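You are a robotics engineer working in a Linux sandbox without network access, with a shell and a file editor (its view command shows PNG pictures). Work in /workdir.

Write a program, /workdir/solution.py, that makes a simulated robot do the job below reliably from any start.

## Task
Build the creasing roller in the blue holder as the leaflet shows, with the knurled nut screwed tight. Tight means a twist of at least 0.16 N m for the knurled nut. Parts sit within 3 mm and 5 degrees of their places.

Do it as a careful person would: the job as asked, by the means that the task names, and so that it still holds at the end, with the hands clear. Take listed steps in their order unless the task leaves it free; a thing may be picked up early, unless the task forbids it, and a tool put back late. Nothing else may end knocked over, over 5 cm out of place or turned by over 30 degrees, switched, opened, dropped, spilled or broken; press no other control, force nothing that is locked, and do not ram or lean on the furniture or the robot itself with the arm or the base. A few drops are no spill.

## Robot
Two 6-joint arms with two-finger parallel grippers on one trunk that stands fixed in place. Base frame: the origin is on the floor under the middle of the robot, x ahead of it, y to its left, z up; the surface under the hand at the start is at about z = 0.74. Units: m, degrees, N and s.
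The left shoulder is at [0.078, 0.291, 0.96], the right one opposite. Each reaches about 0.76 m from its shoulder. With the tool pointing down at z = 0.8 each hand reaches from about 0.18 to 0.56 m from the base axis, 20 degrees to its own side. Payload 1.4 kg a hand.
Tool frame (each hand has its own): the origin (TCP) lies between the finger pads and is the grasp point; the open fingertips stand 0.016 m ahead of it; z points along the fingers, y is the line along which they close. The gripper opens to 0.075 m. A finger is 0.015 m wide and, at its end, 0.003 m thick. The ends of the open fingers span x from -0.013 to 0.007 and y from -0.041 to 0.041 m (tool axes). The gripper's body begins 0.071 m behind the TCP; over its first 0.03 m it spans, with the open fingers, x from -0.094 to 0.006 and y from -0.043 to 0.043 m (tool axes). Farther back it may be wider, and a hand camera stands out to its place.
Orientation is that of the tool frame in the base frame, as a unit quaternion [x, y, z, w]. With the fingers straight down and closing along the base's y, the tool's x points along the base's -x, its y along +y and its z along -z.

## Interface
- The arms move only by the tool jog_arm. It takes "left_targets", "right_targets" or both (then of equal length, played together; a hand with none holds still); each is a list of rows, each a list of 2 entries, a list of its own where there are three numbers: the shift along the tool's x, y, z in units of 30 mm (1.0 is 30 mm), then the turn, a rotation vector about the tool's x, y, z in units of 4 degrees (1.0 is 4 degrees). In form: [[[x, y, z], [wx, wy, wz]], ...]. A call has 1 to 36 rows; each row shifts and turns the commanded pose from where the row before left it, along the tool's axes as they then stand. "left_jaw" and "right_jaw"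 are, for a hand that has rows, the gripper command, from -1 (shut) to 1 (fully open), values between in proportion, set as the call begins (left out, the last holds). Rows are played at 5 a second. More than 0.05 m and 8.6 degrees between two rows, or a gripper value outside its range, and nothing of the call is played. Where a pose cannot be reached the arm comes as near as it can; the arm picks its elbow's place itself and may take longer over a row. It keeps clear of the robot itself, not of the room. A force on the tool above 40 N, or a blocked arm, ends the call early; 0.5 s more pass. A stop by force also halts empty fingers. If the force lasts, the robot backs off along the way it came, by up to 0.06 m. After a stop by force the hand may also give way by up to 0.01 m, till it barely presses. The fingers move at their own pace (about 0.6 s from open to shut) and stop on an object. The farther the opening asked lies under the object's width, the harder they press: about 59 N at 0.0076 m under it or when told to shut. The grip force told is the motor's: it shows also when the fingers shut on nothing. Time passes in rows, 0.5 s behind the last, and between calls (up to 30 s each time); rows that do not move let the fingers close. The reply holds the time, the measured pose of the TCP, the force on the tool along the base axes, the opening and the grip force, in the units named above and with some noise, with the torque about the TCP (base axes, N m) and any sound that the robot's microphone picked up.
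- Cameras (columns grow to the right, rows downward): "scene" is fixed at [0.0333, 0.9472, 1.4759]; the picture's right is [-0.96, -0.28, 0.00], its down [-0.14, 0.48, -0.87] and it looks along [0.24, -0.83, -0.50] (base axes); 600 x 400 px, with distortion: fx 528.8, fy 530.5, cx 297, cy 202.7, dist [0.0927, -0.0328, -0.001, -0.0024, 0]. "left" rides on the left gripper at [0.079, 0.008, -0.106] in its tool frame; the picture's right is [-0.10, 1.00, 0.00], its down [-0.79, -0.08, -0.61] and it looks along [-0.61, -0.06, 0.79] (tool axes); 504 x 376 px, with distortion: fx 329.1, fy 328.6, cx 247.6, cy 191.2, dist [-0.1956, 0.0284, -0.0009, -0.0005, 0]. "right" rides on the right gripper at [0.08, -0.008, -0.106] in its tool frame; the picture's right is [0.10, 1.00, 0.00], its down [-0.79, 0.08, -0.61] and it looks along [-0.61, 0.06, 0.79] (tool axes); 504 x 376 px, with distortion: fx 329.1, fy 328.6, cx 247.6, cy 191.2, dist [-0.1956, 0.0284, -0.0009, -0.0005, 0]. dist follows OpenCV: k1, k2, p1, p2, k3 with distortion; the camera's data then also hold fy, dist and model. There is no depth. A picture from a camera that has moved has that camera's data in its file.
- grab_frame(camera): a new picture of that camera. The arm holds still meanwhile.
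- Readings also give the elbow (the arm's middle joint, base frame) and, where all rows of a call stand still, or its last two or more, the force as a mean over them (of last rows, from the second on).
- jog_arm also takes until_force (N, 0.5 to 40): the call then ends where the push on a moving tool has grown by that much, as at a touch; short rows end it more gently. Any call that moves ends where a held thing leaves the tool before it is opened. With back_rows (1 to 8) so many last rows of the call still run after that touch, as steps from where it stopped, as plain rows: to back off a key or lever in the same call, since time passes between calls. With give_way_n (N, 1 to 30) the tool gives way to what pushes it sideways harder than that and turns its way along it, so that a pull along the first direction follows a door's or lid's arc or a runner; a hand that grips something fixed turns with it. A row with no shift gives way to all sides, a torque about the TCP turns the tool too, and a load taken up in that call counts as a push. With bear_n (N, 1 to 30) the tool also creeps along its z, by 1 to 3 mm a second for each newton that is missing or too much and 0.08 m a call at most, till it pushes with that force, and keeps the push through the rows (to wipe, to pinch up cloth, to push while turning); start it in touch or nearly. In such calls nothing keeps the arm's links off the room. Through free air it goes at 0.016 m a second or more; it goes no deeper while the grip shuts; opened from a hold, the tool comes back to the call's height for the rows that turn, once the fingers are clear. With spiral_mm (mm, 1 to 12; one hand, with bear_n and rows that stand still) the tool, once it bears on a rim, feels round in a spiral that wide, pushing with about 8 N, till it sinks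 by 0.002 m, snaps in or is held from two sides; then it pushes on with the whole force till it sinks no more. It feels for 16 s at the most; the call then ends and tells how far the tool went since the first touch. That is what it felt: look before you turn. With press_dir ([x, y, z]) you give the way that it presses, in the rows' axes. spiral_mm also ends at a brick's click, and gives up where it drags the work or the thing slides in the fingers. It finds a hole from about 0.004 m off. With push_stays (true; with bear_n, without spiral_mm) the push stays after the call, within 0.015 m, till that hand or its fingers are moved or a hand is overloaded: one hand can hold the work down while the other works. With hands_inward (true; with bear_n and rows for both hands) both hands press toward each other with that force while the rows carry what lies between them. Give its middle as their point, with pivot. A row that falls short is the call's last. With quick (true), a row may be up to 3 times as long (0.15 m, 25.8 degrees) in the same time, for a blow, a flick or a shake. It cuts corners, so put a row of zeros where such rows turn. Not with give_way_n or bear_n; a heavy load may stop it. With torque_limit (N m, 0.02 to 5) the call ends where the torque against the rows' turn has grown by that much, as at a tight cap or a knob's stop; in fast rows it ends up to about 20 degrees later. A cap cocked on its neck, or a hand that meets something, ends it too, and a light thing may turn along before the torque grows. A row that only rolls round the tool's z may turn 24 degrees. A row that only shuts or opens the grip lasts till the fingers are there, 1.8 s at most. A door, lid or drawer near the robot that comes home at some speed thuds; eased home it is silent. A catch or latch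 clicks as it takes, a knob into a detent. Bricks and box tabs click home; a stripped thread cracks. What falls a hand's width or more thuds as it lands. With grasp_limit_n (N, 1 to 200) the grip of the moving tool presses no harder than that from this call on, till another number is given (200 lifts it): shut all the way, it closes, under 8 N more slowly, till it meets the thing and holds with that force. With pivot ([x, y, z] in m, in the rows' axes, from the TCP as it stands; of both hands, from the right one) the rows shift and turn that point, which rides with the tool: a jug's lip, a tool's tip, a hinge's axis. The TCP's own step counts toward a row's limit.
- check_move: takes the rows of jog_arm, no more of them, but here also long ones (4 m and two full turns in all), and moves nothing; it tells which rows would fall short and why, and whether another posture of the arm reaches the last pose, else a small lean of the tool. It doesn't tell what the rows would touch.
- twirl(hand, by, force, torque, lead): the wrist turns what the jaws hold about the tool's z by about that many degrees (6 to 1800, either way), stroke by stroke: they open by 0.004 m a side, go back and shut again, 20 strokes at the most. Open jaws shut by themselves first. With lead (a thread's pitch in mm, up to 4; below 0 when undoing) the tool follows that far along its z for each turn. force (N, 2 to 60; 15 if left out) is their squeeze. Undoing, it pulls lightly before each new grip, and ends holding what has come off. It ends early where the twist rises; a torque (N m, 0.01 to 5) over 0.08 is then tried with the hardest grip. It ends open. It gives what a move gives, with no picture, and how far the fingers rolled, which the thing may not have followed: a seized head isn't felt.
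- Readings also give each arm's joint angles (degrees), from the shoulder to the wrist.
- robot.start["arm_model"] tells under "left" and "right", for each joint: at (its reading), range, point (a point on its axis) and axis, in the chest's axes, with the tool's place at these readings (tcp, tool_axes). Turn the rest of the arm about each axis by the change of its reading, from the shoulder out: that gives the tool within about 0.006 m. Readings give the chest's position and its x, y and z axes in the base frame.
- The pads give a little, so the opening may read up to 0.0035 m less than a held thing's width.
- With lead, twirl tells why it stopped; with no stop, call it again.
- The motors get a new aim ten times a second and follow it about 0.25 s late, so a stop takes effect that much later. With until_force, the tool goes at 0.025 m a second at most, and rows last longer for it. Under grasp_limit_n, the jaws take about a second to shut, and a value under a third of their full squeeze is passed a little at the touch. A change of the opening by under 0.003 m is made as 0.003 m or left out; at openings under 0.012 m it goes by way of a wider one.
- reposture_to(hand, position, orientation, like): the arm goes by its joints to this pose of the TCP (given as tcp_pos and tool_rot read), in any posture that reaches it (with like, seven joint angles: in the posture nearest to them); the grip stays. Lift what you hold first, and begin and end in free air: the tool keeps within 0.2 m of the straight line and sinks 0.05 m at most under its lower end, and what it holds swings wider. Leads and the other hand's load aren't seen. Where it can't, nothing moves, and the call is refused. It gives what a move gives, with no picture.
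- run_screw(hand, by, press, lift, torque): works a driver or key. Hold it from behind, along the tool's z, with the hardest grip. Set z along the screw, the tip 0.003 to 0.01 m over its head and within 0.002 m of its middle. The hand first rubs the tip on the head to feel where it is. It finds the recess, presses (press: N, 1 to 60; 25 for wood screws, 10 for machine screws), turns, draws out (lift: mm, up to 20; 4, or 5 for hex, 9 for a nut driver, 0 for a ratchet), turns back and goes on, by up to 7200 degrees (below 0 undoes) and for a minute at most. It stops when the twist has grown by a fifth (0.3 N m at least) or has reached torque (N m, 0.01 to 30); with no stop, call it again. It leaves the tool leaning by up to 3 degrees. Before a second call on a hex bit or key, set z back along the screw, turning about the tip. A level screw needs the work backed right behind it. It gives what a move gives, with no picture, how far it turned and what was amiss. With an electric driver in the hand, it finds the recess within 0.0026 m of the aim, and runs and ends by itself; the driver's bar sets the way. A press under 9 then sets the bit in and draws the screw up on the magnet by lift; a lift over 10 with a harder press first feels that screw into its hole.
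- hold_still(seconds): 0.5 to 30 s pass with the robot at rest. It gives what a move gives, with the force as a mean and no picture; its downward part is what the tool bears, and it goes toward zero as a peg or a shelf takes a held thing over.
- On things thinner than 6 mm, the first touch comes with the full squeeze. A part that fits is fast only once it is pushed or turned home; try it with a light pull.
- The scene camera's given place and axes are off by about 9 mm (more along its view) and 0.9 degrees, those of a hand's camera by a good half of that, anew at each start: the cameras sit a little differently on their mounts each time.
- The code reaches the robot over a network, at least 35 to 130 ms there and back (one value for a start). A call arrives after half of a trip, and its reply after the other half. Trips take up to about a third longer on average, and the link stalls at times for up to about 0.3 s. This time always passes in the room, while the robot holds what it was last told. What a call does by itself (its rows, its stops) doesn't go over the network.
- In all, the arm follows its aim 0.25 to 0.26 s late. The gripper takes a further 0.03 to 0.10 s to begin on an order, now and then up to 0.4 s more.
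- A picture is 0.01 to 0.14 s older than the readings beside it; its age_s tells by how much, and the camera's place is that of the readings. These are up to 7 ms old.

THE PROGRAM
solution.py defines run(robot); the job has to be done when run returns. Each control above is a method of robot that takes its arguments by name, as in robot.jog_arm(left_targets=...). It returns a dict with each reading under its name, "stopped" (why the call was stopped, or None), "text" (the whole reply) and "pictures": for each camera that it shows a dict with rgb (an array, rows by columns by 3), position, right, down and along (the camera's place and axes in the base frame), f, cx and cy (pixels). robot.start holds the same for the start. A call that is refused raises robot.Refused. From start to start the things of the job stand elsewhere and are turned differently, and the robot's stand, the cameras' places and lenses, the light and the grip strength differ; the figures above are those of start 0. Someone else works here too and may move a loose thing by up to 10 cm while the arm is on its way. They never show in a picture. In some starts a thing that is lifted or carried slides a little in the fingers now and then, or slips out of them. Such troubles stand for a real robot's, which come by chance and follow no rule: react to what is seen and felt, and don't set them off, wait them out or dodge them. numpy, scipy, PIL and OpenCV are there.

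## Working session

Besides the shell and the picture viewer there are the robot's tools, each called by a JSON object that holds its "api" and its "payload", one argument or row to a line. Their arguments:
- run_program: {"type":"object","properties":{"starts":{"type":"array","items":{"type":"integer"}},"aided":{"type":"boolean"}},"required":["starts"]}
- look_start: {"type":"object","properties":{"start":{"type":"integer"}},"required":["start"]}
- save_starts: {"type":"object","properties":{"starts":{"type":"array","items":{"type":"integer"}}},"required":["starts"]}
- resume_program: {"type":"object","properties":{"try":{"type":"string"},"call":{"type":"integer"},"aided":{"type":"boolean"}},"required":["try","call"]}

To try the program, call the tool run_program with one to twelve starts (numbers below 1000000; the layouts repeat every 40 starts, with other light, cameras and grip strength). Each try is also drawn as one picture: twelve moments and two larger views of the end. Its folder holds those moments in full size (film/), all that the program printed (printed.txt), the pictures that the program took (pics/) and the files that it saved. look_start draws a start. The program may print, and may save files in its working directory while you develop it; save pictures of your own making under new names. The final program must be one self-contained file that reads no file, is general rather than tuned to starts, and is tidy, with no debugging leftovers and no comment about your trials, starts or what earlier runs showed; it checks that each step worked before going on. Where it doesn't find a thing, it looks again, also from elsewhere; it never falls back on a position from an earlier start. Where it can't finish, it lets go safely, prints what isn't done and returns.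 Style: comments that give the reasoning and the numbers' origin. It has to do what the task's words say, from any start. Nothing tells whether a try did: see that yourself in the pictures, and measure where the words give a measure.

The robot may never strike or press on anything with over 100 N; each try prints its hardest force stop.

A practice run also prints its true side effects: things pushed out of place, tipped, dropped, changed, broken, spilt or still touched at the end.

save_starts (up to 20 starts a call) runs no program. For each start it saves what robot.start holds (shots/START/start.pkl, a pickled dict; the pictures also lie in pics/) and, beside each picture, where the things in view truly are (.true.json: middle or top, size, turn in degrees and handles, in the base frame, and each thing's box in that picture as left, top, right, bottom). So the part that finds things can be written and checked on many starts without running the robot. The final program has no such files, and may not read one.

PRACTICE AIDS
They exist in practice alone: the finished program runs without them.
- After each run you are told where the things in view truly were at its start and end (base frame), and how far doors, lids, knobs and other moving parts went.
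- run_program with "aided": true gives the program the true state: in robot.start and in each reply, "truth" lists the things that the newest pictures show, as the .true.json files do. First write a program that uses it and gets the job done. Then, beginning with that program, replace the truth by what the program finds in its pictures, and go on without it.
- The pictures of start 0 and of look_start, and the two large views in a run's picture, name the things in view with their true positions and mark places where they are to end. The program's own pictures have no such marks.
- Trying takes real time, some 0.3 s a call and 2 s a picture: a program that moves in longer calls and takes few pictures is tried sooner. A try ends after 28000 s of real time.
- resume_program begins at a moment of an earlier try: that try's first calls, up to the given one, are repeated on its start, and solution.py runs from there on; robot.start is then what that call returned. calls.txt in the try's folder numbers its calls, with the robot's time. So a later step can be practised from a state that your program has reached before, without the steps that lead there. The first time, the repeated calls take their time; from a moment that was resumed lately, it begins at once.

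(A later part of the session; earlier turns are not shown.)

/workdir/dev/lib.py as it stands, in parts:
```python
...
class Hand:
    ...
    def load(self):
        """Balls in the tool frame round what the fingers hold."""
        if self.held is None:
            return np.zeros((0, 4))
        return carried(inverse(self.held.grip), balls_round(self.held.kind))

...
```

```bash
cd /workdir; cat src/f_steps.py src/z_dev.py
```

```text
# ----------------------------------------------------------------------------------------
# The job itself.
# ----------------------------------------------------------------------------------------
BACK = pose((-0.05, 0, 0.03))   # the way by which open fingers leave the spindle
TRIES = 8
# A hand that leans by more than 30 degrees sees too little of the bore in its fingers to aim
# it. A ring that needs such a lean, or one toward the robot, is first put down elsewhere.
DIRECT_TILTS = (10, 15, 20, 0, 25, 30)
ALL_TILTS = (10, 0, 20, -10, 30, 35, -20, 40, 45, 50)


class Job(Bench):

    # -- Holding ---------------------------------------------------------------------------

    def measure_held(self, hand, level=None):
        """Takes a picture and brings the grip up to date with it; returns the picture.

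        The thing's circle shows in which direction from the camera it lies. How far away is
        told by its level, where it stands on something, and else by a clear change of size.
        """
        photo, held = self.look(hand), hand.held
        tool, eye, height = hand.tool_in(photo), photo.camera.pose[:3, 3], held.kind.height
        frame = tool @ inverse(held.grip) @ pose(height * UP)
        fit = photo.find_circle(frame, held.radius, held.inside, 0.012)
        if fit.support < 0.65 or abs(fit.values[2] / held.radius - 1) > 0.15:
            note("  held?", fit.values * 1e3, fit.support, truth(self, held.kind.name))
            raise Trouble("the %s sits badly in the fingers" % held.kind.name)
        middle = apply(frame, (*fit.values[:2], 0))
        if level is not None:
            scale = (level + height - eye[2]) / (middle[2] - eye[2])
            held.radius = fit.values[2] * scale
        else:
            scale = held.radius / fit.values[2]
            scale = scale if abs(scale - 1) > 0.02 else 1
        shift = apply(inverse(frame), eye + scale * (middle - eye))
        if held.kind is SPINDLE:
            # The spindle rather turns about the pads than slides across them.
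            pad = apply(held.grip, PAD)
            swing = np.cross(shift, UP) / (pad[2] - height)
            held.grip = inverse(pose(pad + shift[2] * UP, turn(swing)) @ pose(-pad)) @ held.grip
        else:
            held.grip = pose(-shift) @ held.grip
        note("  held", shift * 1e3, round(fit.values[2] * 1e3, 2), fit.support, "at",
             (tool @ inverse(held.grip))[:3, 3] * 1e3, truth(self, held.kind.name))
        return photo

    def grasp(self, hand, kind, frame, width):
        """Shuts the fingers on a thing that stands at a frame; says whether they have it."""
        hand.jaws(0)
        note("  grasp", hand.opening)
        # The pads give, so the opening reads about 1 mm less than the width.
        if abs(hand.opening + 0.001 - width) > 0.003:
            return False
        hand.held = Held(kind, inverse(frame) @ hand.pose, hand.opening)
        try:
            if kind is SPINDLE or frame[2, :3] @ hand.pose[:3, 2] < -np.cos(np.radians(33)):
                self.measure_held(hand, frame[2, 3])
        except Trouble:
            return False
        return True

    def set_down(self, hand, spot, yaw):
        """Stands what the hand holds on the mat."""
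        held = hand.held
        self.travel(hand, spun(yaw, spot + 0.04 * UP) @ held.grip)
        hand.slide(spun(yaw, spot + 0.015 * UP) @ held.grip, 0.008)
        hand.sink(spun(yaw, spot - 0.01 * UP) @ held.grip, push=0.007)
        hand.jaws(held.width + 0.02)
        hand.slide(raised(hand.pose, 0.05), 0.01)
        self.look(hand)

    def sits(self, photo, kind, level):
        """Whether a picture shows a part on the spindle's axis with its bottom at a level."""
        frame = pose(self.axis(level + kind.height))
        fit = photo.fit_circle(frame, kind.radius, (4, 2.5, 1.5))
        face = sample(photo.tones, photo.camera.project(apply(frame, circle(0.0095))))
        note("  sits", kind.name, fit.values * 1e3, fit.support, has_tint(face, kind.tint).mean(),
             truth(self, kind.name))
        return (fit.support > 0.55 and np.hypot(*fit.values[:2]) < 0.003
                and abs(fit.values[2] - kind.radius) < 0.0012)

    def inspect(self, hand, kind, level):
        """The same from where the hand is and, in case of doubt, from other sides."""
        if self.sits(self.look(hand), kind, level):
            return True
        spot = self.axis(level + kind.height + 0.05)
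        for offset in (0, 35, -35):
            target = spun(hand.bearing(spot) + offset, spot) @ pose((-0.07, 0, 0)) @ holding(25, 0)
            if hand.reach(target, hand.arm.zero) is not None:
                self.travel(hand, target)
                if self.sits(self.look(hand), kind, level):
                    return True
        return False

    # -- The spindle -----------------------------------------------------------------------

    def take_spindle(self):
        near, level = self.axis(TABLE), TABLE + BLOCK.height - FOOT
        for _ in range(TRIES):
            block = self.find(BLOCK, near)
            near, plan = self.chart.place(block), self.plan_spindle(block)
            if plan is None:
                raise Trouble("no hand can take the spindle to the holder")
            hand = plan.hand
            note("spindle", hand.name, round(plan.cost, 2), round(np.degrees(np.arcsin(plan.grip[0, 2]))))

            def source():
                return self.frame(block, level) @ spun(plan.pick)

            hand.jaws(plan.opening)
            self.travel(hand, source() @ BACK @ plan.grip)
            block = self.sight(hand, block)
            if not block:
                continue
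            hand.slide(raised(source(), 0.008) @ plan.grip, 0.01)
            block = self.sight(hand, block)
            if block:
                hand.sink(source() @ plan.grip)
                hand.settle(source() @ plan.grip, 0.0007, 0.002)
                if self.grasp(hand, SPINDLE, source(), 2 * SHAFT_RADIUS):
                    self.in_block = False
                    hand.slide(raised(hand.pose, 0.045), 0.004)
                    return plan
                hand.jaws(plan.opening)
            hand.slide(hand.pose @ inverse(plan.grip) @ BACK @ plan.grip)
        raise Trouble("the spindle could not be gripped")

    def mount_spindle(self):
        plan = self.take_spindle()
        hand, held = plan.hand, plan.hand.held

        def over(lift):
            return self.frame(self.holder, HOLDER_TOP - FOOT + lift) @ spun(plan.place) @ held.grip

        self.travel(hand, over(FOOT + 0.028))
        for _ in range(TRIES):
            self.measure_held(hand)
            hand.slide(over(FOOT + 0.012), 0.005)
            hand.sink(over(FOOT + 0.003))
            self.measure_held(hand)
            hand.settle(over(FOOT + 0.003), 0.0004, 0.0025)
            note("  aimed", gap(over(0), hand.pose)[:3] * 1e3)
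            rest = hand.sink(over(FOOT - 0.008), 0.003)
            if rest > 0.004:
                self.measure_held(hand, HOLDER_TOP)
                hand.feel(0.003)
                rest = -gap(hand.pose, over(FOOT - 0.008))[2]
                note("  felt", rest * 1e3)
            if rest < 0.004 and hand.sink(over(-0.001), 0.005) < 0.005:
                break
            hand.slide(raised(hand.pose, 0.02), 0.005)
        else:
            raise Trouble("the spindle's foot would not go into the socket")
        hand.jaws(plan.opening)
        hand.slide(over(0) @ inverse(held.grip) @ BACK @ held.grip, 0.01)
        self.built = [(FLANGE_RADIUS, HOLDER_TOP - FOOT + FLANGE), (SHAFT_RADIUS, TIP_LEVEL)]
        if not self.inspect(hand, SPINDLE, HOLDER_TOP - FOOT):
            raise Trouble("the spindle does not stand in the holder")

    # -- The rings -------------------------------------------------------------------------

    def pick(self, mark, plan):
        """Takes a ring off the mat; says whether the hand has it."""
        hand, kind = plan.hand, mark.kind

        def source():
            return spun(plan.pick, self.frame(mark)[:3, 3])

        def clear():
            return mark and self.stance(hand, source(), plan.grip, (0,), plan.opening - 0.002,
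                                        self.posts(mark)) is not None

        hand.jaws(plan.opening)
        self.travel(hand, raised(source(), 0.05) @ plan.grip)
        mark = self.sight(hand, mark)
        if not clear():
            return False
        hand.slide(raised(source(), kind.height / 2 + 0.012) @ plan.grip, 0.008)
        mark = self.sight(hand, mark)
        if clear():
            hand.sink(source() @ plan.grip, 0.008)
            hand.settle(source() @ plan.grip, 0.001, 0.002)
            mark.gone = True
            if not self.grasp(hand, kind, source(), 2 * kind.radius):
                hand.jaws(plan.opening)
        hand.slide(raised(hand.pose, max(TABLE + 0.06 - hand.pose[2, 3], 0.001)), 0.01)
        return hand.held is not None

    def fetch(self, kind):
        """Gets a ring into a hand that can bring it over the spindle; returns the plan."""
        near = self.last_place
        for _ in range(TRIES):
            mark = self.find(kind, near)
            near, spot = self.chart.place(mark), None
            plan = self.plan_ring(mark, self.axis(TIP_LEVEL), (0.022, -0.05), DIRECT_TILTS)
            if plan is None:
                spot = self.free_spot(HANDY)
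                plan = self.plan_ring(mark, spot, (0.04, 0), ALL_TILTS)
            if plan is None:
                raise Trouble("no hand can get at the %s" % kind.name)
            note(kind.name, plan.hand.name, round(plan.cost, 2), round(np.degrees(np.arcsin(plan.grip[0, 2]))), spot)
            if self.pick(mark, plan):
                if spot is None:
                    return plan
                self.set_down(plan.hand, spot, plan.place)
                near = spot
        raise Trouble("the %s could not be gripped" % kind.name)

    def thread_on(self, plan, level):
        """Brings the held ring over the tip and down the spindle, as near to a level as it goes."""
        hand, held = plan.hand, plan.hand.held
        kind = held.kind

        def over(lift, side=0.0):
            return spun(plan.place, self.axis(TIP_LEVEL)) @ pose((0, side, lift)) @ held.grip

        self.travel(hand, over(0.022, kind.radius + 0.018))
        for attempt in range(TRIES):
            if attempt % 2 == 0:
                # From beside it, one picture shows both the ring and the tip.
                hand.slide(over(0.022, kind.radius + 0.018), 0.01)
                tip = find_tip(self.measure_held(hand), self.axis(TIP_LEVEL))
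                if tip is not None:
                    self.tip_shift += tip - self.axis(TIP_LEVEL)
                note("  tip", tip is not None, self.tip_shift * 1e3, self.axis(TIP_LEVEL) * 1e3, truth(self, "spindle"))
                hand.slide(over(0.022), 0.01)
            hand.slide(over(0.013), 0.005)
            hand.sink(over(0.004))
            self.measure_held(hand)
            hand.settle(over(0.004), 0.0005, 0.0025)
            note("  aimed", gap(over(0), hand.pose)[:3] * 1e3)
            if hand.sink(over(-0.009), 0.003) < 0.004:
                break
            note("  on the tip")
            self.measure_held(hand, TIP_LEVEL)
            hand.slide(over(0.022), 0.005)
        else:
            raise Trouble("the %s would not go over the tip" % kind.name)
        # The tip must stay 5 mm short of the gripper's body; the ring slides the rest.
        depth = min(TIP_LEVEL - level - 0.001,
                    apply(held.grip, PAD)[2] - 0.076 / held.grip[2, 2] - 0.011)
        rest = hand.sink(over(-min(depth, 0.03)), 0.005), hand.sink(over(-depth), 0.012)
        note("  down", np.array(rest) * 1e3, round(depth, 4))
        hand.jaws(2 * kind.radius + 0.016)
        hand.slide(hand.pose @ inverse(held.grip) @ BACK @ held.grip, 0.01)

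    def stack(self, kind):
        level = TIP_LEVEL - NUT_ENTRY if kind is NUT else self.built[-2][1]
        self.last_place = HANDY
        for _ in range(TRIES):
            try:
                plan = self.fetch(kind)
                hand = plan.hand
                self.thread_on(plan, level)
            except Slipped as slip:
                print(slip)
                hand = min(self.hands, key=lambda h: h.opening)
                self.last_place = hand.pose[:3, 3]
                hand.jaws(WIDE)
                hand.slide(raised(hand.pose, 0.03), 0.01)
            if self.inspect(hand, kind, level):
                self.built.insert(-1, (kind.radius, level + kind.height))
                return
        raise Trouble("the %s would not stay on the spindle" % kind.name)

    # -- The nut ---------------------------------------------------------------------------

    def screw_nut(self):
        hand, grip, first, last = self.plan_strokes()
        note("strokes", hand.name, round(np.degrees(np.arcsin(grip[0, 2]))), first, last)
        seat, turned, snug = self.built[-3][1], 0.0, False

        def at(yaw, lift=0.0):
            level = max(TIP_LEVEL - NUT_ENTRY - PITCH * turned / 360, seat)
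            return spun(yaw, self.axis(TIP_LEVEL) + (level + lift - TIP_LEVEL) * UP) @ grip

        def yaw_now():
            frame = hand.pose @ inverse(grip)
            return np.degrees(np.arctan2(frame[1, 0], frame[0, 0]))

        middle = (first + last) / 2
        hand.jaws(NUT_OPENING)
        self.travel(hand, at(middle, 0.03))
        self.look(hand)
        hand.slide(at(middle, 0.008), 0.008)
        hand.sink(at(middle))
        # The nut has about six turns to go, and up to one more before its thread takes.
        while turned < 10 * 360:
            yaws = np.linspace(yaw_now(), first, int(abs(first - yaw_now()) / 7) + 2)
            hand.follow([hand.pose] + [at(yaw) for yaw in yaws[1:]])
            self.look(hand)
            hand.settle(at(first), 0.001, 0.0015, 3)
            hand.jaws(0)
            if abs(hand.opening - 2 * NUT.radius) > 0.003:
                raise Trouble("the fingers missed the nut")
            if snug and self.tighten(hand, [at(yaw) for yaw in np.arange(first, last, -3)[:25]]):
                break
            if not snug:
                # Aiming 2 mm low presses the nut into its thread with about 2 N.
                snug = not hand.follow([at(first)] + [at(yaw, -0.002 - PITCH * (first - yaw) / 360)
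                                                      for yaw in np.arange(first - 6, last - 1, -6)],
                                       torque_limit=0.2)
            else:
                snug = False
            note("  stroke", round(turned), round(yaw_now()), gap(at(yaw_now()), hand.pose)[:3] * 1e3,
                 hand.reply[hand.name + "_ft_torque"], snug, truth(self, NUT.name))
            turned += first - yaw_now()
            hand.jaws(NUT_OPENING)
        else:
            raise Trouble("the nut turns without getting tight")
        hand.jaws(NUT_OPENING)
        hand.slide(raised(hand.pose, 0.03), 0.01)
        if not self.inspect(hand, NUT, seat):
            raise Trouble("the nut is stiff, but not down on the collar")

    def tighten(self, hand, poses):
        """Turns on in small steps; says whether the twist has passed 0.16 N m for sure."""
        twists = []
        for step in zip(poses, poses[1:]):
            hand.follow(step)
            twists.append(hand.reply[hand.name + "_ft_torque"][2])
            # The wrist's friction adds up to 0.1 N m to the reading.
            if min(twists[-2:]) > 0.45:
                break
        note("  twists", twists)
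        return np.median(twists[-3:]) > 0.27

    def let_go(self):
        """Leaves nothing in the fingers, and both hands out of the way."""
        for hand in self.hands:
            if hand.held:
                spot = self.free_spot(HANDY)
                self.set_down(hand, spot, hand.bearing(spot))
            elif hand.opening < WIDE - 0.002:
                hand.jaws(min(hand.opening + 0.012, WIDE))
            self.park(hand)


def run(robot):
    job = Job(robot)
    steps = [("look the bench over", job.survey),
             ("put the spindle into the holder", job.mount_spindle),
             *[("put the %s on" % kind.name, partial(job.stack, kind)) for kind in (*STACK, NUT)],
             ("screw the nut tight", job.screw_nut),
             ("take the hands away", job.let_go)]
    for number, (name, step) in enumerate(steps):
        try:
            step()
            mark_step(job, number)
        except (Trouble, robot.Refused) as trouble:
            print("Could not %s: %s." % (name, trouble))
            print("Not done: %s." % "; ".join(name for name, _ in steps[number:]))
            try:
                job.let_go()
            except (Trouble, robot.Refused) as trouble:
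                print("Could not take the hands away: %s." % trouble)
            return
    print("The creasing roller is built and its nut is tight.")


# DEV ONLY
NOTES = []
ROBOT = [None]


def note(*words):
    with open("notes.txt", "a") as f:
        print(len(getattr(ROBOT[0], "log", [0])) - 1, *words, file=f)


def truth(job, name):
    name = {"spindle": "steel spindle"}.get(name, name)
    return [(t["centre"], t["tilt"], t["yaw"]) for t in getattr(ROBOT[0], "truth", None) or [] if t["name"] == name]


def mark_step(job, number):
    import pickle
    robot = job.hands[0].robot
    for h in job.hands:
        h.robot = None
    pickle.dump(job, open("job_%d.pkl" % number, "wb"))
    for h in job.hands:
        h.robot = robot
    note("checkpoint", number, robot.log[-1][2].get("clock"))
```

```bash
cd /workdir; ls dev runs; cat dev/tap.py dev/ed.py dev/pics.py dev/t_diag.py dev/t_plan.py
```

```text
dev:
005_start27.map
005_start27.obs
005_start5.map
005_start5.obs
005_start8.map
005_start8.obs
__pycache__
base.py
build.sh
calib0.py
calib1.py
calib2.py
calib3.py
cams5.pkl
ed.py
exp_010.py
holder0.py
kin.py
lay.py
lay2.py
layouts.pkl
lib.py
main.py
mont.py
pale.pkl
pale2.pkl
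pics.py
plot.py
refit.py
rig.py
sheet.py
show.py
t_diag.py
t_fl.py
t_fric.py
t_geom.py
t_map.py
t_map2.py
t_pale.py
t_pale2.py
t_plan.py
t_r2.py
t_rep.py
t_seat.py
t_survey.py
t_tip.py
tap.py
tips0.py
vis0.py

runs:
002_start1
004_start8
005_start27
005_start5
005_start8
006_start8
007_start5
008_start8
009_start8
010_start8
011_start8
012_start8
013_start8
014_start8
015_start8
016_start8
017_start8
018_start8
019_start8
020_start8
021_start8
022_start8
023_start1
023_start10
023_start20
023_start7
024_start20
025_start20
026_start20
import pickle, sys, os, traceback
import numpy as np
np.set_printoptions(precision=2,suppress=True,linewidth=170)
class Tap:
    """Logs all calls so that a run can be replayed offline."""
    def __init__(s,robot): s._r=robot; s.start=robot.start; s.Refused=robot.Refused; s.log=[('start',{},robot.start)]; s.truth=robot.start.get('truth')
    def __getattr__(s,n):
        f=getattr(s._r,n)
        def call(**k):
            r=f(**k); s.log.append((n,k,r))
            if r.get('truth'): s.truth=r['truth']
            return r
        return call
    def save(s): pickle.dump(s.log,open('log.pkl','wb'))
class End(BaseException): pass
class Replay:
    class Refused(Exception): pass
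    def __init__(s,run,upto=10**9): s.all=pickle.load(open(f'/workdir/runs/{run}/log.pkl','rb')); s.start=s.all[0][2]; s.log=s.all[:1]; s.upto=min(upto,len(s.all)-1); s.truth=s.start.get('truth')
    def __getattr__(s,n):
        def call(**k):
            i=len(s.log)
            if i>s.upto or s.all[i][0]!=n: raise End(i,n)
            s.log.append(s.all[i]); r=s.all[i][2]
            if r.get('truth'): s.truth=r['truth']
            return r
        return call
    def save(s): pass
class Hybrid(Tap):
    """Answers the first calls from an earlier run's log, then goes on with the real robot."""
    def __init__(s,robot,run,upto):
        s.old=pickle.load(open(f'/workdir/runs/{run}/log.pkl','rb'))[:upto+1]; s._r=robot; s.Refused=robot.Refused; s.start=s.old[0][2]; s.log=s.old[:1]; s.truth=s.start.get('truth')
    def skip(s): s.log=list(s.old)
    def __getattr__(s,n):
        def call(**k):
            i=len(s.log)
            if i<len(s.old):
                assert s.old[i][0]==n,(i,n); k,r=s.old[i][1:]
            else: r=getattr(s._r,n)(**k)
            s.log.append((n,k,r))
            if r.get('truth'): s.truth=r['truth']
            return r
        return call
def tr(robot,name): return [(x['centre'],x['tilt'],x.get('yaw')) for x in robot.truth or [] if x['name']==name]
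def checkpoint(J,robot,tag):
    J.robot=None
    for h in J.hands: h.robot=None
    pickle.dump(J,open(f'job_{tag}.pkl','wb')); print('checkpoint',tag,len(robot.log)-1)
    J.robot=robot
    for h in J.hands: h.robot=robot
def restore(robot,run,tag):
    J=pickle.load(open(f'/workdir/runs/{run}/job_{tag}.pkl','rb')); J.robot=robot
    for h in J.hands: h.robot=robot
    import lib
    K={k.name:k for k in lib.STACK+(lib.NUT,lib.HOLDER,lib.BLOCK)}
    for m in J.chart.marks: m.kind=K[m.kind.name]
    return J
def extra(r): return [l for l in r['text'].split('\n') if not l.startswith(('left','right','chest','clock','truth'))]
def sub(path, old, new, count=1):
    path='/workdir/src/'+path
    s=open(path).read()
    assert s.count(old)>=1,(path,old)
    open(path,'w').write(s.replace(old,new,count))
def between(path, a, b, new):
    path='/workdir/src/'+path
    s=open(path).read(); i=s.index(a); j=s.index(b,i) if b else len(s)
    open(path,'w').write(s[:i]+new+s[j:])
"""pics.py RUN:CALL ... -> /workdir/v/a.png ; optional crop=x0,y0,x1,y1 zoom=n cols=n"""
import sys,pickle,numpy as np,cv2
opts=dict(a.split('=') for a in sys.argv[1:] if '=' in a); cache={}; tiles=[]; run=None
for a in sys.argv[1:]:
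    if '=' in a: continue
    if ':' in a: run,a=a.split(':')
    if run not in cache: cache[run]=pickle.load(open(f'/workdir/runs/{run}/log.pkl','rb'))
    i=int(a)
    while cache[run][i][0]!='grab_frame': i-=1
    im=np.ascontiguousarray(list(cache[run][i][2]['pictures'].values())[0]['rgb'][...,::-1])
    if 'crop' in opts: x0,y0,x1,y1=map(int,opts['crop'].split(',')); im=im[y0:y1,x0:x1]
    z=float(opts.get('zoom',1)); im=cv2.resize(im,None,fx=z,fy=z,interpolation=cv2.INTER_CUBIC)
    cv2.putText(im,f'{run} {i}',(4,14),0,0.5,(0,255,255),1); tiles.append(im)
c=int(opts.get('cols',3)); c=min(c,len(tiles))
while len(tiles)%c: tiles.append(np.zeros_like(tiles[0]))
cv2.imwrite(opts.get('out','/workdir/v/a.png'),np.vstack([np.hstack(tiles[i:i+c]) for i in range(0,len(tiles),c)]))
import sys,time; sys.path.insert(0,'/workdir/dev')
import lib; from lib import *
from tap import *
run=sys.argv[1]; upto=int(sys.argv[2]); r=Replay(run,upto); lib.ROBOT[0]=r
lib.note=lambda *w: print(len(r.log)-1,*w); lib.mark_step=lambda *a: None
def show(J,view,tag):
    out=[]
    if view.sightings:
        mis=np.split(J.chart.misfit(view)[0],np.cumsum([len(s.points) for _,s in view.sightings])[:-1])
        out=['%s#%d(%.2f)'%(m.kind.name[:5],J.chart.marks.index(m),np.sqrt(np.mean(e**2))) for (m,_),e in zip(view.sightings,mis)]
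    print(tag,view.name,*out,'slack',np.degrees(view.slack))
def marks(J):
    for i,m in enumerate(J.chart.marks): print('   ',i,m.kind.name,J.chart.place(m)*(1e3,1e3,57.3),m.seen,'gone' if m.gone else '')
oc=Bench.survey
def survey(J):
    oc(J)
    for v in J.chart.views: show(J,v,'S')
    marks(J); lib.JOB=J
Bench.survey=survey
ol=Bench.look
def look(J,h):
    p=ol(J,h); show(J,J.chart.views[-1],len(r.log)-1); return p
Bench.look=look
try: lib.run(r)
except End as e: print('end',e)
marks(lib.JOB)
import sys,time; sys.path.insert(0,'/workdir/dev')
from lib import *
import pickle
L=pickle.load(open('/workdir/dev/layouts.pkl','rb'))
K={k.name:k for k in STACK+(NUT,BLOCK)}
class R: pass
def make(n):
    r=R(); r.start=pickle.load(open(f'/workdir/shots/{n}/start.pkl','rb')); J=Job(r)
    def add(kind,x,y,a):
        m=Mark(kind,len(J.chart.values)); J.chart.marks.append(m); J.chart.values=np.append(J.chart.values,(x,y,a)); m.seen=1; return m
    J.holder=add(HOLDER,*L[n]['holder'],0)
    for t in L[n]['things']:
        if t['name'] in K: add(K[t['name']],*t['centre'][:2],np.radians((t['yaw']+45)%90-45))
    J.front=((0.0,),(0.68,))
    xs,ys=np.arange(0.15,0.9,0.005),np.arange(-.6,.6,0.005)
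    J.mat=(np.stack(np.broadcast_arrays(xs[:,None],ys[None],TABLE),-1),np.full((len(xs),len(ys)),0.1))
    return J
if __name__=='__main__':
  for n in map(int,sys.argv[1:]):
    J=make(n); t0=time.time(); out=[]
    tl=lambda g: round(np.degrees(np.arcsin(g[0,2])))
    if J.marks(BLOCK):
        p=J.plan_spindle(J.marks(BLOCK)[0]); out.append('sp %s%d'%(p.hand.name[0],tl(p.grip)) if p else 'sp NONE')
    J.in_block=False; J.built=[(0.024,0.87),(0.006,TIP_LEVEL)]
    for kind in STACK+(NUT,):
        if not J.marks(kind): out.append('?'); continue
        m=J.marks(kind)[0]
        p=J.plan_ring(m,J.axis(TIP_LEVEL),(0.022,-0.05),DIRECT_TILTS)
        if p: out.append('%s%d'%(p.hand.name[0],tl(p.grip)))
        else:
            spot=J.free_spot(HANDY); p=J.plan_ring(m,spot,(0.04,0),ALL_TILTS)
            out.append('RELAY %s%d %s'%(p.hand.name[0],tl(p.grip),spot[:2].round(2)) if p else 'NONE')
        m.gone=True
    h,g,a,b=J.plan_strokes()
    print(n,L[n]['holder'].round(2),*out,'| nut',h.name[0],tl(g),round(a-b),'%.0fs'%(time.time()-t0),flush=True)
```

```bash
cd /workdir; for s in 1 10; do echo == $s; cut -c1-200 runs/023_start$s/notes.txt | head -70; done
```

```text
== 1
30 checkpoint 0 None
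30 spindle left 1.03 15
41   grasp 0.0109
42   held [-0.07 -0.13 -0.08] 12.67 0.75 at [400.01 171.46 747.7 ] [([0.402, 0.168, 0.824], 0, -86.0)]
45   held [0.02 0.06 0.  ] 12.81 0.85 at [485.42   3.52 800.35] [([0.488, 0.001, 0.877], 1, -90.0)]
50   held [ 0.07 -0.06  0.  ] 12.87 0.875 at [486.06   1.16 775.68] [([0.488, -0.001, 0.852], 0, -90.0)]
53   aimed [ 0.33 -0.07 26.19]
65   sits spindle [ 0.27 -0.2  12.84] 0.9 0.9583333333333334 [([0.487, 0.0, 0.828], 0, -90.0)]
65 checkpoint 1 None
65 feed wheel left 1.02 20 None
74   grasp 0.0439
75   held [-0.97  0.83  0.04] 6.48 1.0 at [503.82 253.55 740.  ] [([0.505, 0.251, 0.749], 0, 68.0)]
79   held [-0.02 -0.06  0.  ] 6.51 1.0 at [507.62  35.78 923.06] [([0.51, 0.033, 0.931], 1, 39.0)]
79   tip True [ 0.71 -0.82  0.  ] [485.8   1.1 904.4] [([0.487, 0.0, 0.828], 0, -90.0)]
84   held [-0.04  0.02  0.  ] 6.53 0.975 at [485.72   0.95 906.81] [([0.488, -0.002, 0.915], 0, 39.0)]
84   aimed [-0.15 -0.14  2.41]
98   down [-0.93 -0.59] 0.0787
101   sits feed wheel [-1.11  1.   22.7 ] 0.85 0.7916666666666666 [([0.487, -0.001, 0.789], 0, 39.0)]
101 checkpoint 2 None
101 short spacer right 1.55 25 None
113   grasp 0.0241
114   held [-0.28  0.26  0.13] 6.55 1.0 at [545.1  -68.09 740.  ] [([0.547, -0.071, 0.748], 0, -155.0)]
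118   held [-0.03 -0.01  0.  ] 6.53 1.0 at [470.34  25.41 921.38] [([0.469, 0.024, 0.931], 0, -161.0)]
118   tip True [ 1.38 -0.89  0.  ] [487.08   0.1  904.4 ] [([0.487, 0.0, 0.828], 0, -90.0)]
126   held [-0.01 -0.    0.  ] 6.53 1.0 at [488.09  -1.28 905.58] [([0.487, -0.002, 0.915], 0, -160.0)]
131   aimed [-0.01 -0.25  2.67]
147   down [-3.2  -0.35] 0.0819
150   sits short spacer [ 0.38 -0.71 12.93] 0.9 0.7916666666666666 [([0.488, 0.0, 0.806], 0, -162.0)]
150 checkpoint 3 None
150 creasing wheel right 3.41 40 [0.31 0.   0.74]
159   grasp 0.0456
172 creasing wheel left 1.02 20 None
181   grasp 0.0466
182   held [-0.6  -0.68  0.34] 6.47 1.0 at [ 414.49 -105.44  740.  ] [([0.415, -0.107, 0.747], 0, -75.0), ([0.312, 0.003, 0.747], 0, -115.0)]
186   held [-0.03 -0.    0.  ] 6.45 1.0 at [510.05  34.54 921.57] [([0.512, 0.034, 0.927], 1, -61.0), ([0.312, 0.003, 0.747], 0, -115.0)]
186   tip True [-0.   -1.82  0.  ] [486.3   -1.35 904.4 ] [([0.487, 0.0, 0.828], 0, -90.0)]
191   held [-0.    0.01  0.  ] 6.44 1.0 at [484.99  -0.71 899.88] [([0.487, -0.002, 0.905], 1, -61.0), ([0.312, 0.003, 0.747], 0, -115.0)]
196   aimed [ 0.32 -0.17  3.6 ]
201   on the tip
202   held [ 1.17 -0.1  -0.77] 6.45 1.0 at [487.29  -1.81 904.4 ] [([0.488, -0.003, 0.911], 0, -61.0), ([0.312, 0.003, 0.747], 0, -115.0)]
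207   held [-0.02 -0.01  0.  ] 6.5 1.0 at [485.9   -0.99 905.15] [([0.487, -0.001, 0.912], 1, -61.0), ([0.312, 0.003, 0.747], 0, -115.0)]
209   aimed [0.07 0.09 4.83]
227   down [-3.37 -0.6 ] 0.079
230   sits creasing wheel [-0.01  0.84 21.82] 0.8 0.7916666666666666 [([0.487, 0.0, 0.821], 0, -61.0), ([0.312, 0.003, 0.747], 0, -115.0)]
232   sits creasing wheel [-0.27  1.05 21.72] 0.8 0.75 [([0.487, 0.0, 0.821], 0, -61.0), ([0.312, 0.003, 0.747], 0, -115.0)]
234   sits creasing wheel [-0.44  0.24 21.71] 0.875 0.7916666666666666 [([0.487, 0.0, 0.821], 0, -61.0), ([0.312, 0.003, 0.747], 0, -115.0)]
236   sits creasing wheel [ 0.43  0.85 21.86] 0.85 0.75 [([0.487, 0.0, 0.821], 0, -61.0), ([0.312, 0.003, 0.747], 0, -115.0)]
236 creasing wheel right 1.0 20 None
247   grasp 0.0456
248   held [-0.24  1.13 -0.2 ] 6.47 1.0 at [312.35   3.13 740.  ] [([0.487, 0.0, 0.821], 0, -61.0), ([0.312, 0.003, 0.747], 0, -115.0)]
252   held [-0.   -0.01  0.  ] 6.5 1.0 at [462.38  31.83 927.65] [([0.487, 0.0, 0.821], 0, -61.0), ([0.461, 0.033, 0.936], 0, -131.0)]
252   tip True [ 0.08 -0.81  0.  ] [486.92  -1.85 904.4 ] [([0.487, 0.0, 0.828], 0, -90.0)]
257   held [ 0. -0.  0.] 6.5 1.0 at [486.96  -2.18 905.8 ] [([0.487, 0.0, 0.821], 0, -61.0), ([0.487, -0.001, 0.913], 0, -130.0)]
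258   aimed [0.14 0.02 3.03]
274   down [0.19 1.08] 0.0784
277   sits creasing wheel [ 0.73 -0.79 23.23] 0.6 1.0 [([0.487, 0.0, 0.821], 0, -61.0), ([0.487, 0.0, 0.835], 0, -131.0)]
277 checkpoint 4 None
277 long spacer left 1.52 25 None
288   grasp 0.0245
289   held [ 0.47 -0.42 -0.09] 6.46 1.0 at [538.53  91.29 740.  ] [([0.536, 0.092, 0.756], 0, 58.0)]
293   held [-0.06  0.03  0.  ] 6.46 0.925 at [504.16  24.54 930.26] [([0.503, 0.025, 0.946], 1, 46.0)]
293   tip True [ 0.67 -0.21  0.  ] [487.66  -0.84 904.4 ] [([0.487, 0.0, 0.828], 0, -90.0)]
299   held [-0.01  0.02  0.  ] 6.45 0.975 at [487.77  -1.63 906.54] [([0.487, 0.0, 0.922], 0, 46.0)]
302   aimed [-0.13 -0.21  3.92]
318   down [-0.83 11.51] 0.0754
321   sits long spacer [ 1.76 -1.94 13.54] 0.6 1.0 [([0.487, 0.0, 0.858], 0, 46.0)]
321 checkpoint 5 None
321   hunting creasing wheel right
325   hunting creasing wheel left
329   hunting creasing wheel left
== 10
30 checkpoint 0 None
30 spindle left 1.67 25
40   grasp 0.011
41   held [-0.01 -0.44 -0.14] 12.75 0.725 at [479.15 123.97 747.7 ] [([0.484, 0.119, 0.824], 0, -73.0)]
44   held [ 0.24 -0.05 -0.  ] 12.86 0.825 at [486.28 -43.22 805.56] [([0.489, -0.049, 0.882], 1, -90.0)]
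47   held [-0.04 -0.14  0.  ] 12.86 0.85 at [483.11 -43.73 775.88] [([0.487, -0.049, 0.852], 1, -90.0)]
48   aimed [-0.    0.27 25.68]
63   sits spindle [ 0.12 -0.17 12.8 ] 0.925 0.875 [([0.487, -0.05, 0.828], 0, -90.0)]
63 checkpoint 1 None
63 feed wheel right 0.5 15 None
73   grasp 0.0442
74   held [-0.48  0.2  -0.66] 6.43 1.0 at [355.54 -56.09 740.  ] [([0.359, -0.06, 0.749], 0, -162.0)]
78   held [-0.05 -0.01  0.  ] 6.48 0.975 at [461.41  -9.4  923.46] [([0.466, -0.014, 0.932], 0, -170.0)]
78   tip True [ 0.22 -0.77  0.  ] [483.25 -45.31 904.4 ] [([0.487, -0.05, 0.828], 0, -90.0)]
83   held [-0.04  0.05  0.  ] 6.48 0.975 at [482.96 -45.22 908.01] [([0.487, -0.05, 0.917], 0, -170.0)]
83   aimed [-0.22  0.15  3.62]
97   down [-0.96 -0.66] 0.0769
100   sits feed wheel [-1.33 -1.69 22.73] 0.825 0.75 [([0.487, -0.051, 0.789], 0, -170.0)]
100 checkpoint 2 None
100 short spacer right 0.5 15 None
103   not there short spacer [ 0.35 -0.12  0.  ]
103 short spacer right 1.56 25 None
113   grasp 0.0244
114   held [ 1.13  0.3  -0.18] 6.44 1.0 at [438.78 -99.01 740.  ] [([0.442, -0.105, 0.748], 0, 89.0)]
118   held [-0.   -0.02  0.  ] 6.48 1.0 at [468.09 -18.85 926.12] [([0.472, -0.024, 0.934], 0, 77.0)]
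118   tip True [ 0.76 -0.42  0.  ] [483.72 -44.78 904.4 ] [([0.487, -0.05, 0.828], 0, -90.0)]
123   held [ 0.01 -0.01  0.  ] 6.46 1.0 at [482.79 -44.52 908.05] [([0.486, -0.05, 0.916], 0, 77.0)]
129   aimed [0.76 0.12 3.11]
144   down [ 0.21 -0.53] 0.0823
147   sits short spacer [ 0.16 -0.2  13.01] 0.8 0.7916666666666666 [([0.487, -0.05, 0.806], 0, 77.0)]
147 checkpoint 3 None
147 creasing wheel right 0.5 15 None
156   grasp 0.0456
157   held [ 0.33 -0.28  0.19] 6.5 1.0 at [ 562.07 -161.98  740.  ] [([0.565, -0.168, 0.747], 0, 149.0), ([0.407, -0.195, 0.747], 0, 137.0)]
161   held [-0.01 -0.01 -0.  ] 6.48 1.0 at [462.44  -6.8  929.9 ] [([0.466, -0.012, 0.937], 0, 165.0), ([0.407, -0.195, 0.747], 0, 137.0)]
161   tip True [ 0.56 -0.98  0.  ] [483.77 -44.82 904.4 ] [([0.487, -0.05, 0.828], 0, -90.0)]
167   held [0.03 0.   0.  ] 6.48 1.0 at [483.87 -46.33 906.15] [([0.488, -0.052, 0.913], 0, 165.0), ([0.407, -0.195, 0.747], 0, 137.0)]
169   aimed [0.32 0.28 3.24]
183   down [-2.56 -1.07] 0.0758
186   sits creasing wheel [-1.06 -0.82 21.72] 0.825 0.7916666666666666 [([0.487, -0.05, 0.821], 0, 165.0), ([0.407, -0.195, 0.747], 0, 137.0)]
188   sits creasing wheel [-1.09 -0.76 21.78] 0.8 0.7916666666666666 [([0.487, -0.05, 0.821], 0, 165.0), ([0.407, -0.195, 0.747], 0, 137.0)]
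190   sits creasing wheel [-0.24 -1.18 21.79] 0.975 0.7916666666666666 [([0.487, -0.05, 0.821], 0, 165.0), ([0.407, -0.195, 0.747], 0, 137.0)]
192   sits creasing wheel [-1.75  0.26 21.59] 0.725 0.7916666666666666 [([0.487, -0.05, 0.821], 0, 165.0), ([0.407, -0.195, 0.747], 0, 137.0)]
192 creasing wheel right 0.5 15 None
202   grasp 0.0468
203   held [-0.05 -0.11  0.01] 6.44 1.0 at [ 404.47 -190.1   740.  ] [([0.487, -0.05, 0.821], 0, 165.0), ([0.407, -0.195, 0.747], 0, 137.0)]
207   held [-0.01 -0.    0.  ] 6.44 1.0 at [462.84  -7.09 927.24] [([0.487, -0.05, 0.821], 0, 165.0), ([0.467, -0.012, 0.934], 0, 151.0)]
207   tip True [ 0.42 -1.12  0.  ] [483.91 -44.76 904.4 ] [([0.487, -0.05, 0.828], 0, -90.0)]
214   held [-0.01  0.01  0.  ] 6.44 1.0 at [483.87 -45.92 904.04] [([0.487, -0.05, 0.821], 0, 165.0), ([0.488, -0.052, 0.911], 0, 151.0)]
218   aimed [0.16 0.07 5.38]
233   down [ 0.64 -0.37] 0.0752
236   sits creasing wheel [-0.19 -0.87 22.63] 0.675 1.0 [([0.487, -0.05, 0.821], 0, 165.0), ([0.487, -0.05, 0.835], 0, 151.0)]
238   sits creasing wheel [-1.71 -1.28 21.33] 0.6 0.9583333333333334 [([0.487, -0.05, 0.821], 0, 165.0), ([0.487, -0.05, 0.835], 0, 151.0)]
240   sits creasing wheel [ 1.1   0.05 23.65] 0.575 1.0 [([0.487, -0.05, 0.821], 0, 165.0), ([0.487, -0.05, 0.835], 0, 151.0)]
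240 checkpoint 4 None
240 long spacer right 1.0 20 None
250   grasp 0.0244
251   held [-0.5   0.15  0.06] 6.43 1.0 at [336.8   45.14 740.  ] [([0.341, 0.041, 0.756], 0, 63.0)]
255   held [ 0.   -0.03 -0.  ] 6.4 1.0 at [468.72 -19.86 927.73] [([0.472, -0.026, 0.944], 0, 43.0)]
255   tip True [ 0.75 -0.51  0.  ] [484.25 -44.22 904.4 ] [([0.487, -0.05, 0.828], 0, -90.0)]
260   held [0.02 0.01 0.  ] 6.42 1.0 at [483.51 -44.2  908.79] [([0.487, -0.05, 0.925], 0, 43.0)]
262   aimed [-0.24 -0.24  4.69]
278   down [-0.57 11.97] 0.0754
281   sits long spacer [-0.91 -0.82 13.37] 0.5 0.5416666666666666 [([0.487, -0.05, 0.858], 0, 42.0)]
283   sits long spacer [ 2.92  1.7  13.62] 0.5 0.875 [([0.487, -0.05, 0.858], 0, 42.0)]
285   sits long spacer [ 1.13  2.52 14.09] 0.45 0.625 [([0.487, -0.05, 0.858], 0, 42.0)]
287   sits long spacer [ 3.32 -0.28 13.67] 0.525 1.0 [([0.487, -0.05, 0.858], 0, 42.0)]
287   hunting long spacer right
290   hunting long spacer left
294   hunting long spacer right
```

```bash
cd /workdir; python3 dev/pics.py 023_start1:65 101 150 230 232 277 023_start10:100 186 281 cols=3
```

```text
(no output)
```

View /workdir/v/a.png

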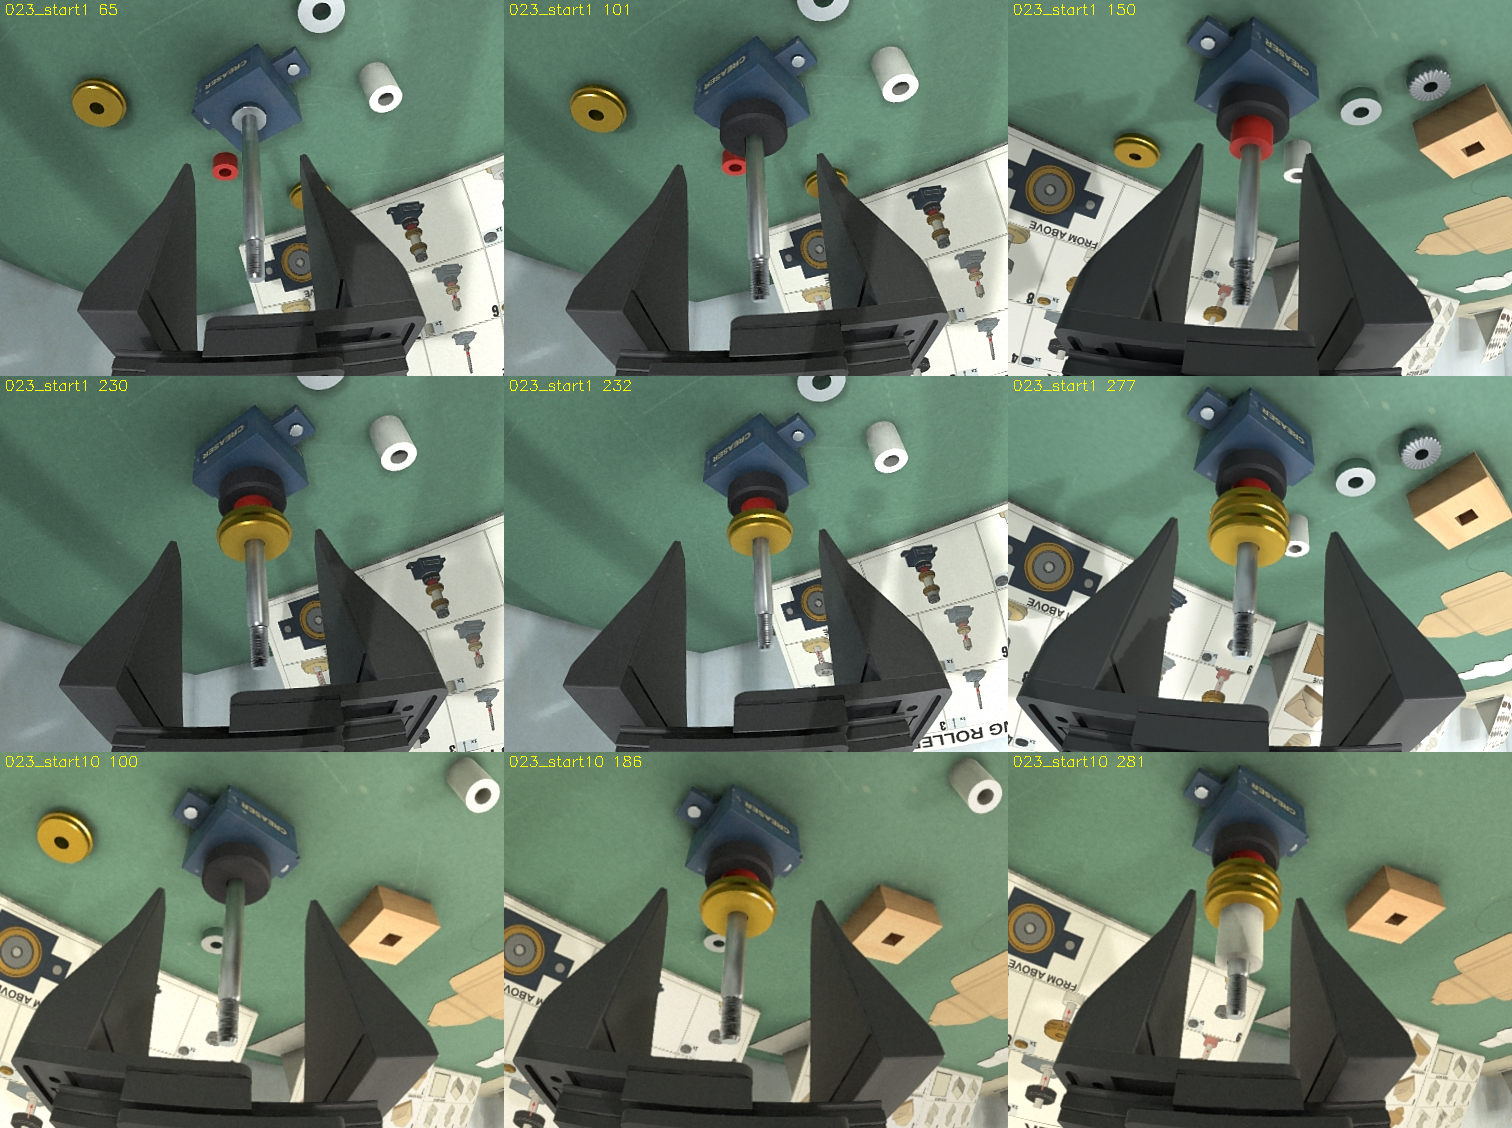

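```bash
cd /workdir; cut -c1-200 runs/023_start7/notes.txt | head -20; cat runs/023_start7/printed.txt; cut -c1-200 runs/023_start20/notes.txt | head -40; cat runs/023_start20/printed.txt; python3 - <<'E'
import pickle,numpy as np
s=pickle.load(open('/workdir/shots/0/start.pkl','rb'))
print(s['arm_model']['left']['range'])
E
```

```text
30 checkpoint 0 None
30 spindle left 1.09 15
42   grasp 0.011
43   held? [11.5  14.09 14.05] 0.325 [([0.335, 0.133, 0.824], 0, -108.0)]
45 spindle left 1.09 15
54   grasp 0.011
55   held? [ 9.05 10.29 12.65] 0.275 [([0.334, 0.133, 0.824], 1, -108.0)]
57 spindle left 1.09 15
67   grasp 0.011
68   held? [13.13 12.83 13.55] 0.325 [([0.334, 0.132, 0.824], 1, -107.0)]
70 spindle left 1.09 15
79   grasp 0.011
80   held? [ 5.46 13.36 14.17] 0.3 [([0.335, 0.133, 0.824], 0, -108.0)]
82 spindle left 1.09 15
91   grasp 0.011
92   held? [11.18 14.15 14.33] 0.275 [([0.335, 0.133, 0.824], 0, -108.0)]
94 spindle left 1.09 15
103   grasp 0.011
104   held? [ 7.34  8.53 11.81] 0.25 [([0.335, 0.133, 0.824], 0, -108.0)]
106 spindle left 1.09 15
Could not put the spindle into the holder: the spindle could not be gripped.
Not done: put the spindle into the holder; put the feed wheel on; put the short spacer on; put the creasing wheel on; put the long spacer on; put the creasing wheel on; put the steel collar on; put the knurled nut on; screw the nut tight; take the hands away.
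30 checkpoint 0 None
30 spindle left 1.77 25
41   grasp 0.0111
42   held [-0.27 -0.08  0.12] 12.71 0.7 at [543.29 127.05 747.7 ] [([0.554, 0.139, 0.824], 0, -128.0)]
45   held [ 0.26 -0.1   0.  ] 12.93 0.875 at [474.02 -56.22 805.81] [([0.489, -0.047, 0.882], 1, -179.0)]
48   held [-0.03 -0.04  0.  ] 12.87 0.9 at [470.48 -58.86 777.08] [([0.487, -0.049, 0.854], 0, -180.0)]
53   aimed [ 0.05 -0.09 24.48]
63   sits spindle [ 0.11 -0.11 12.83] 0.85 1.0 [([0.487, -0.05, 0.828], 0, -180.0)]
63 checkpoint 1 None
63 feed wheel right 1.91 25 None
67   not there feed wheel [ 0.58 -0.03  0.  ]
67 feed wheel right 2.7 35 [0.31 0.   0.74]
70   not there feed wheel [ 0.6  -0.01  0.  ]
70 feed wheel right 2.04 30 None
83   grasp 0.0437
84   held [-1.18 -0.96 -0.34] 6.42 0.85 at [585.77 -27.55 740.  ] [([0.594, -0.015, 0.749], 1, -32.0)]
88   held [ 0.   -0.07  0.  ] 6.48 0.95 at [454.92 -22.4  933.8 ] [([0.466, -0.014, 0.94], 1, -44.0)]
88   tip True [ 4.86 -3.04  0.  ] [479.15 -59.2  904.4 ] [([0.487, -0.05, 0.828], 0, -180.0)]
93   held [-0.05 -0.03  0.  ] 6.48 1.0 at [481.57 -60.31 907.73] [([0.492, -0.051, 0.915], 1, -44.0)]
99   aimed [0.2  1.11 5.96]
114   down [ 0.53 -0.31] 0.085
117   sits feed wheel [ 3.05  2.28 23.37] 0.275 0.8333333333333334 [([0.487, -0.05, 0.789], 0, -44.0)]
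119   sits feed wheel [ 2.18  2.4  22.79] 0.425 0.8333333333333334 [([0.487, -0.05, 0.789], 0, -44.0)]
121   sits feed wheel [ 5.19  0.2  23.42] 0.575 0.75 [([0.487, -0.05, 0.789], 0, -44.0)]
123   sits feed wheel [ 4.42 -1.78 22.94] 0.75 0.875 [([0.487, -0.05, 0.789], 0, -44.0)]
123   hunting feed wheel right
126   hunting feed wheel left
130   hunting feed wheel right
134   hunting feed wheel left
138   hunting feed wheel right
142   hunting feed wheel left
146   hunting feed wheel right
150   hunting feed wheel left
154   hunting feed wheel right
158   hunting feed wheel left
162   hunting feed wheel right
166   hunting feed wheel left
170   hunting feed wheel right
174   hunting feed wheel left
178   hunting feed wheel left
Could not put the feed wheel on: the feed wheel is nowhere to be seen.
Not done: put the feed wheel on; put the short spacer on; put the creasing wheel on; put the long spacer on; put the creasing wheel on; put the steel collar on; put the knurled nut on; screw the nut tight; take the hands away.
[[-148.0, 173.0], [-88.0, 118.0], [0.0, 0.0], [2.0, 175.0], [-88.0, 88.0], [2.0, 178.0], [-118.0, 118.0]]
```

```bash
cd /workdir; python3 dev/pics.py 023_start7:41 023_start1:42 45 50 023_start10:41 44 47 023_start20:42 46 cols=3
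```

```text
(no output)
```

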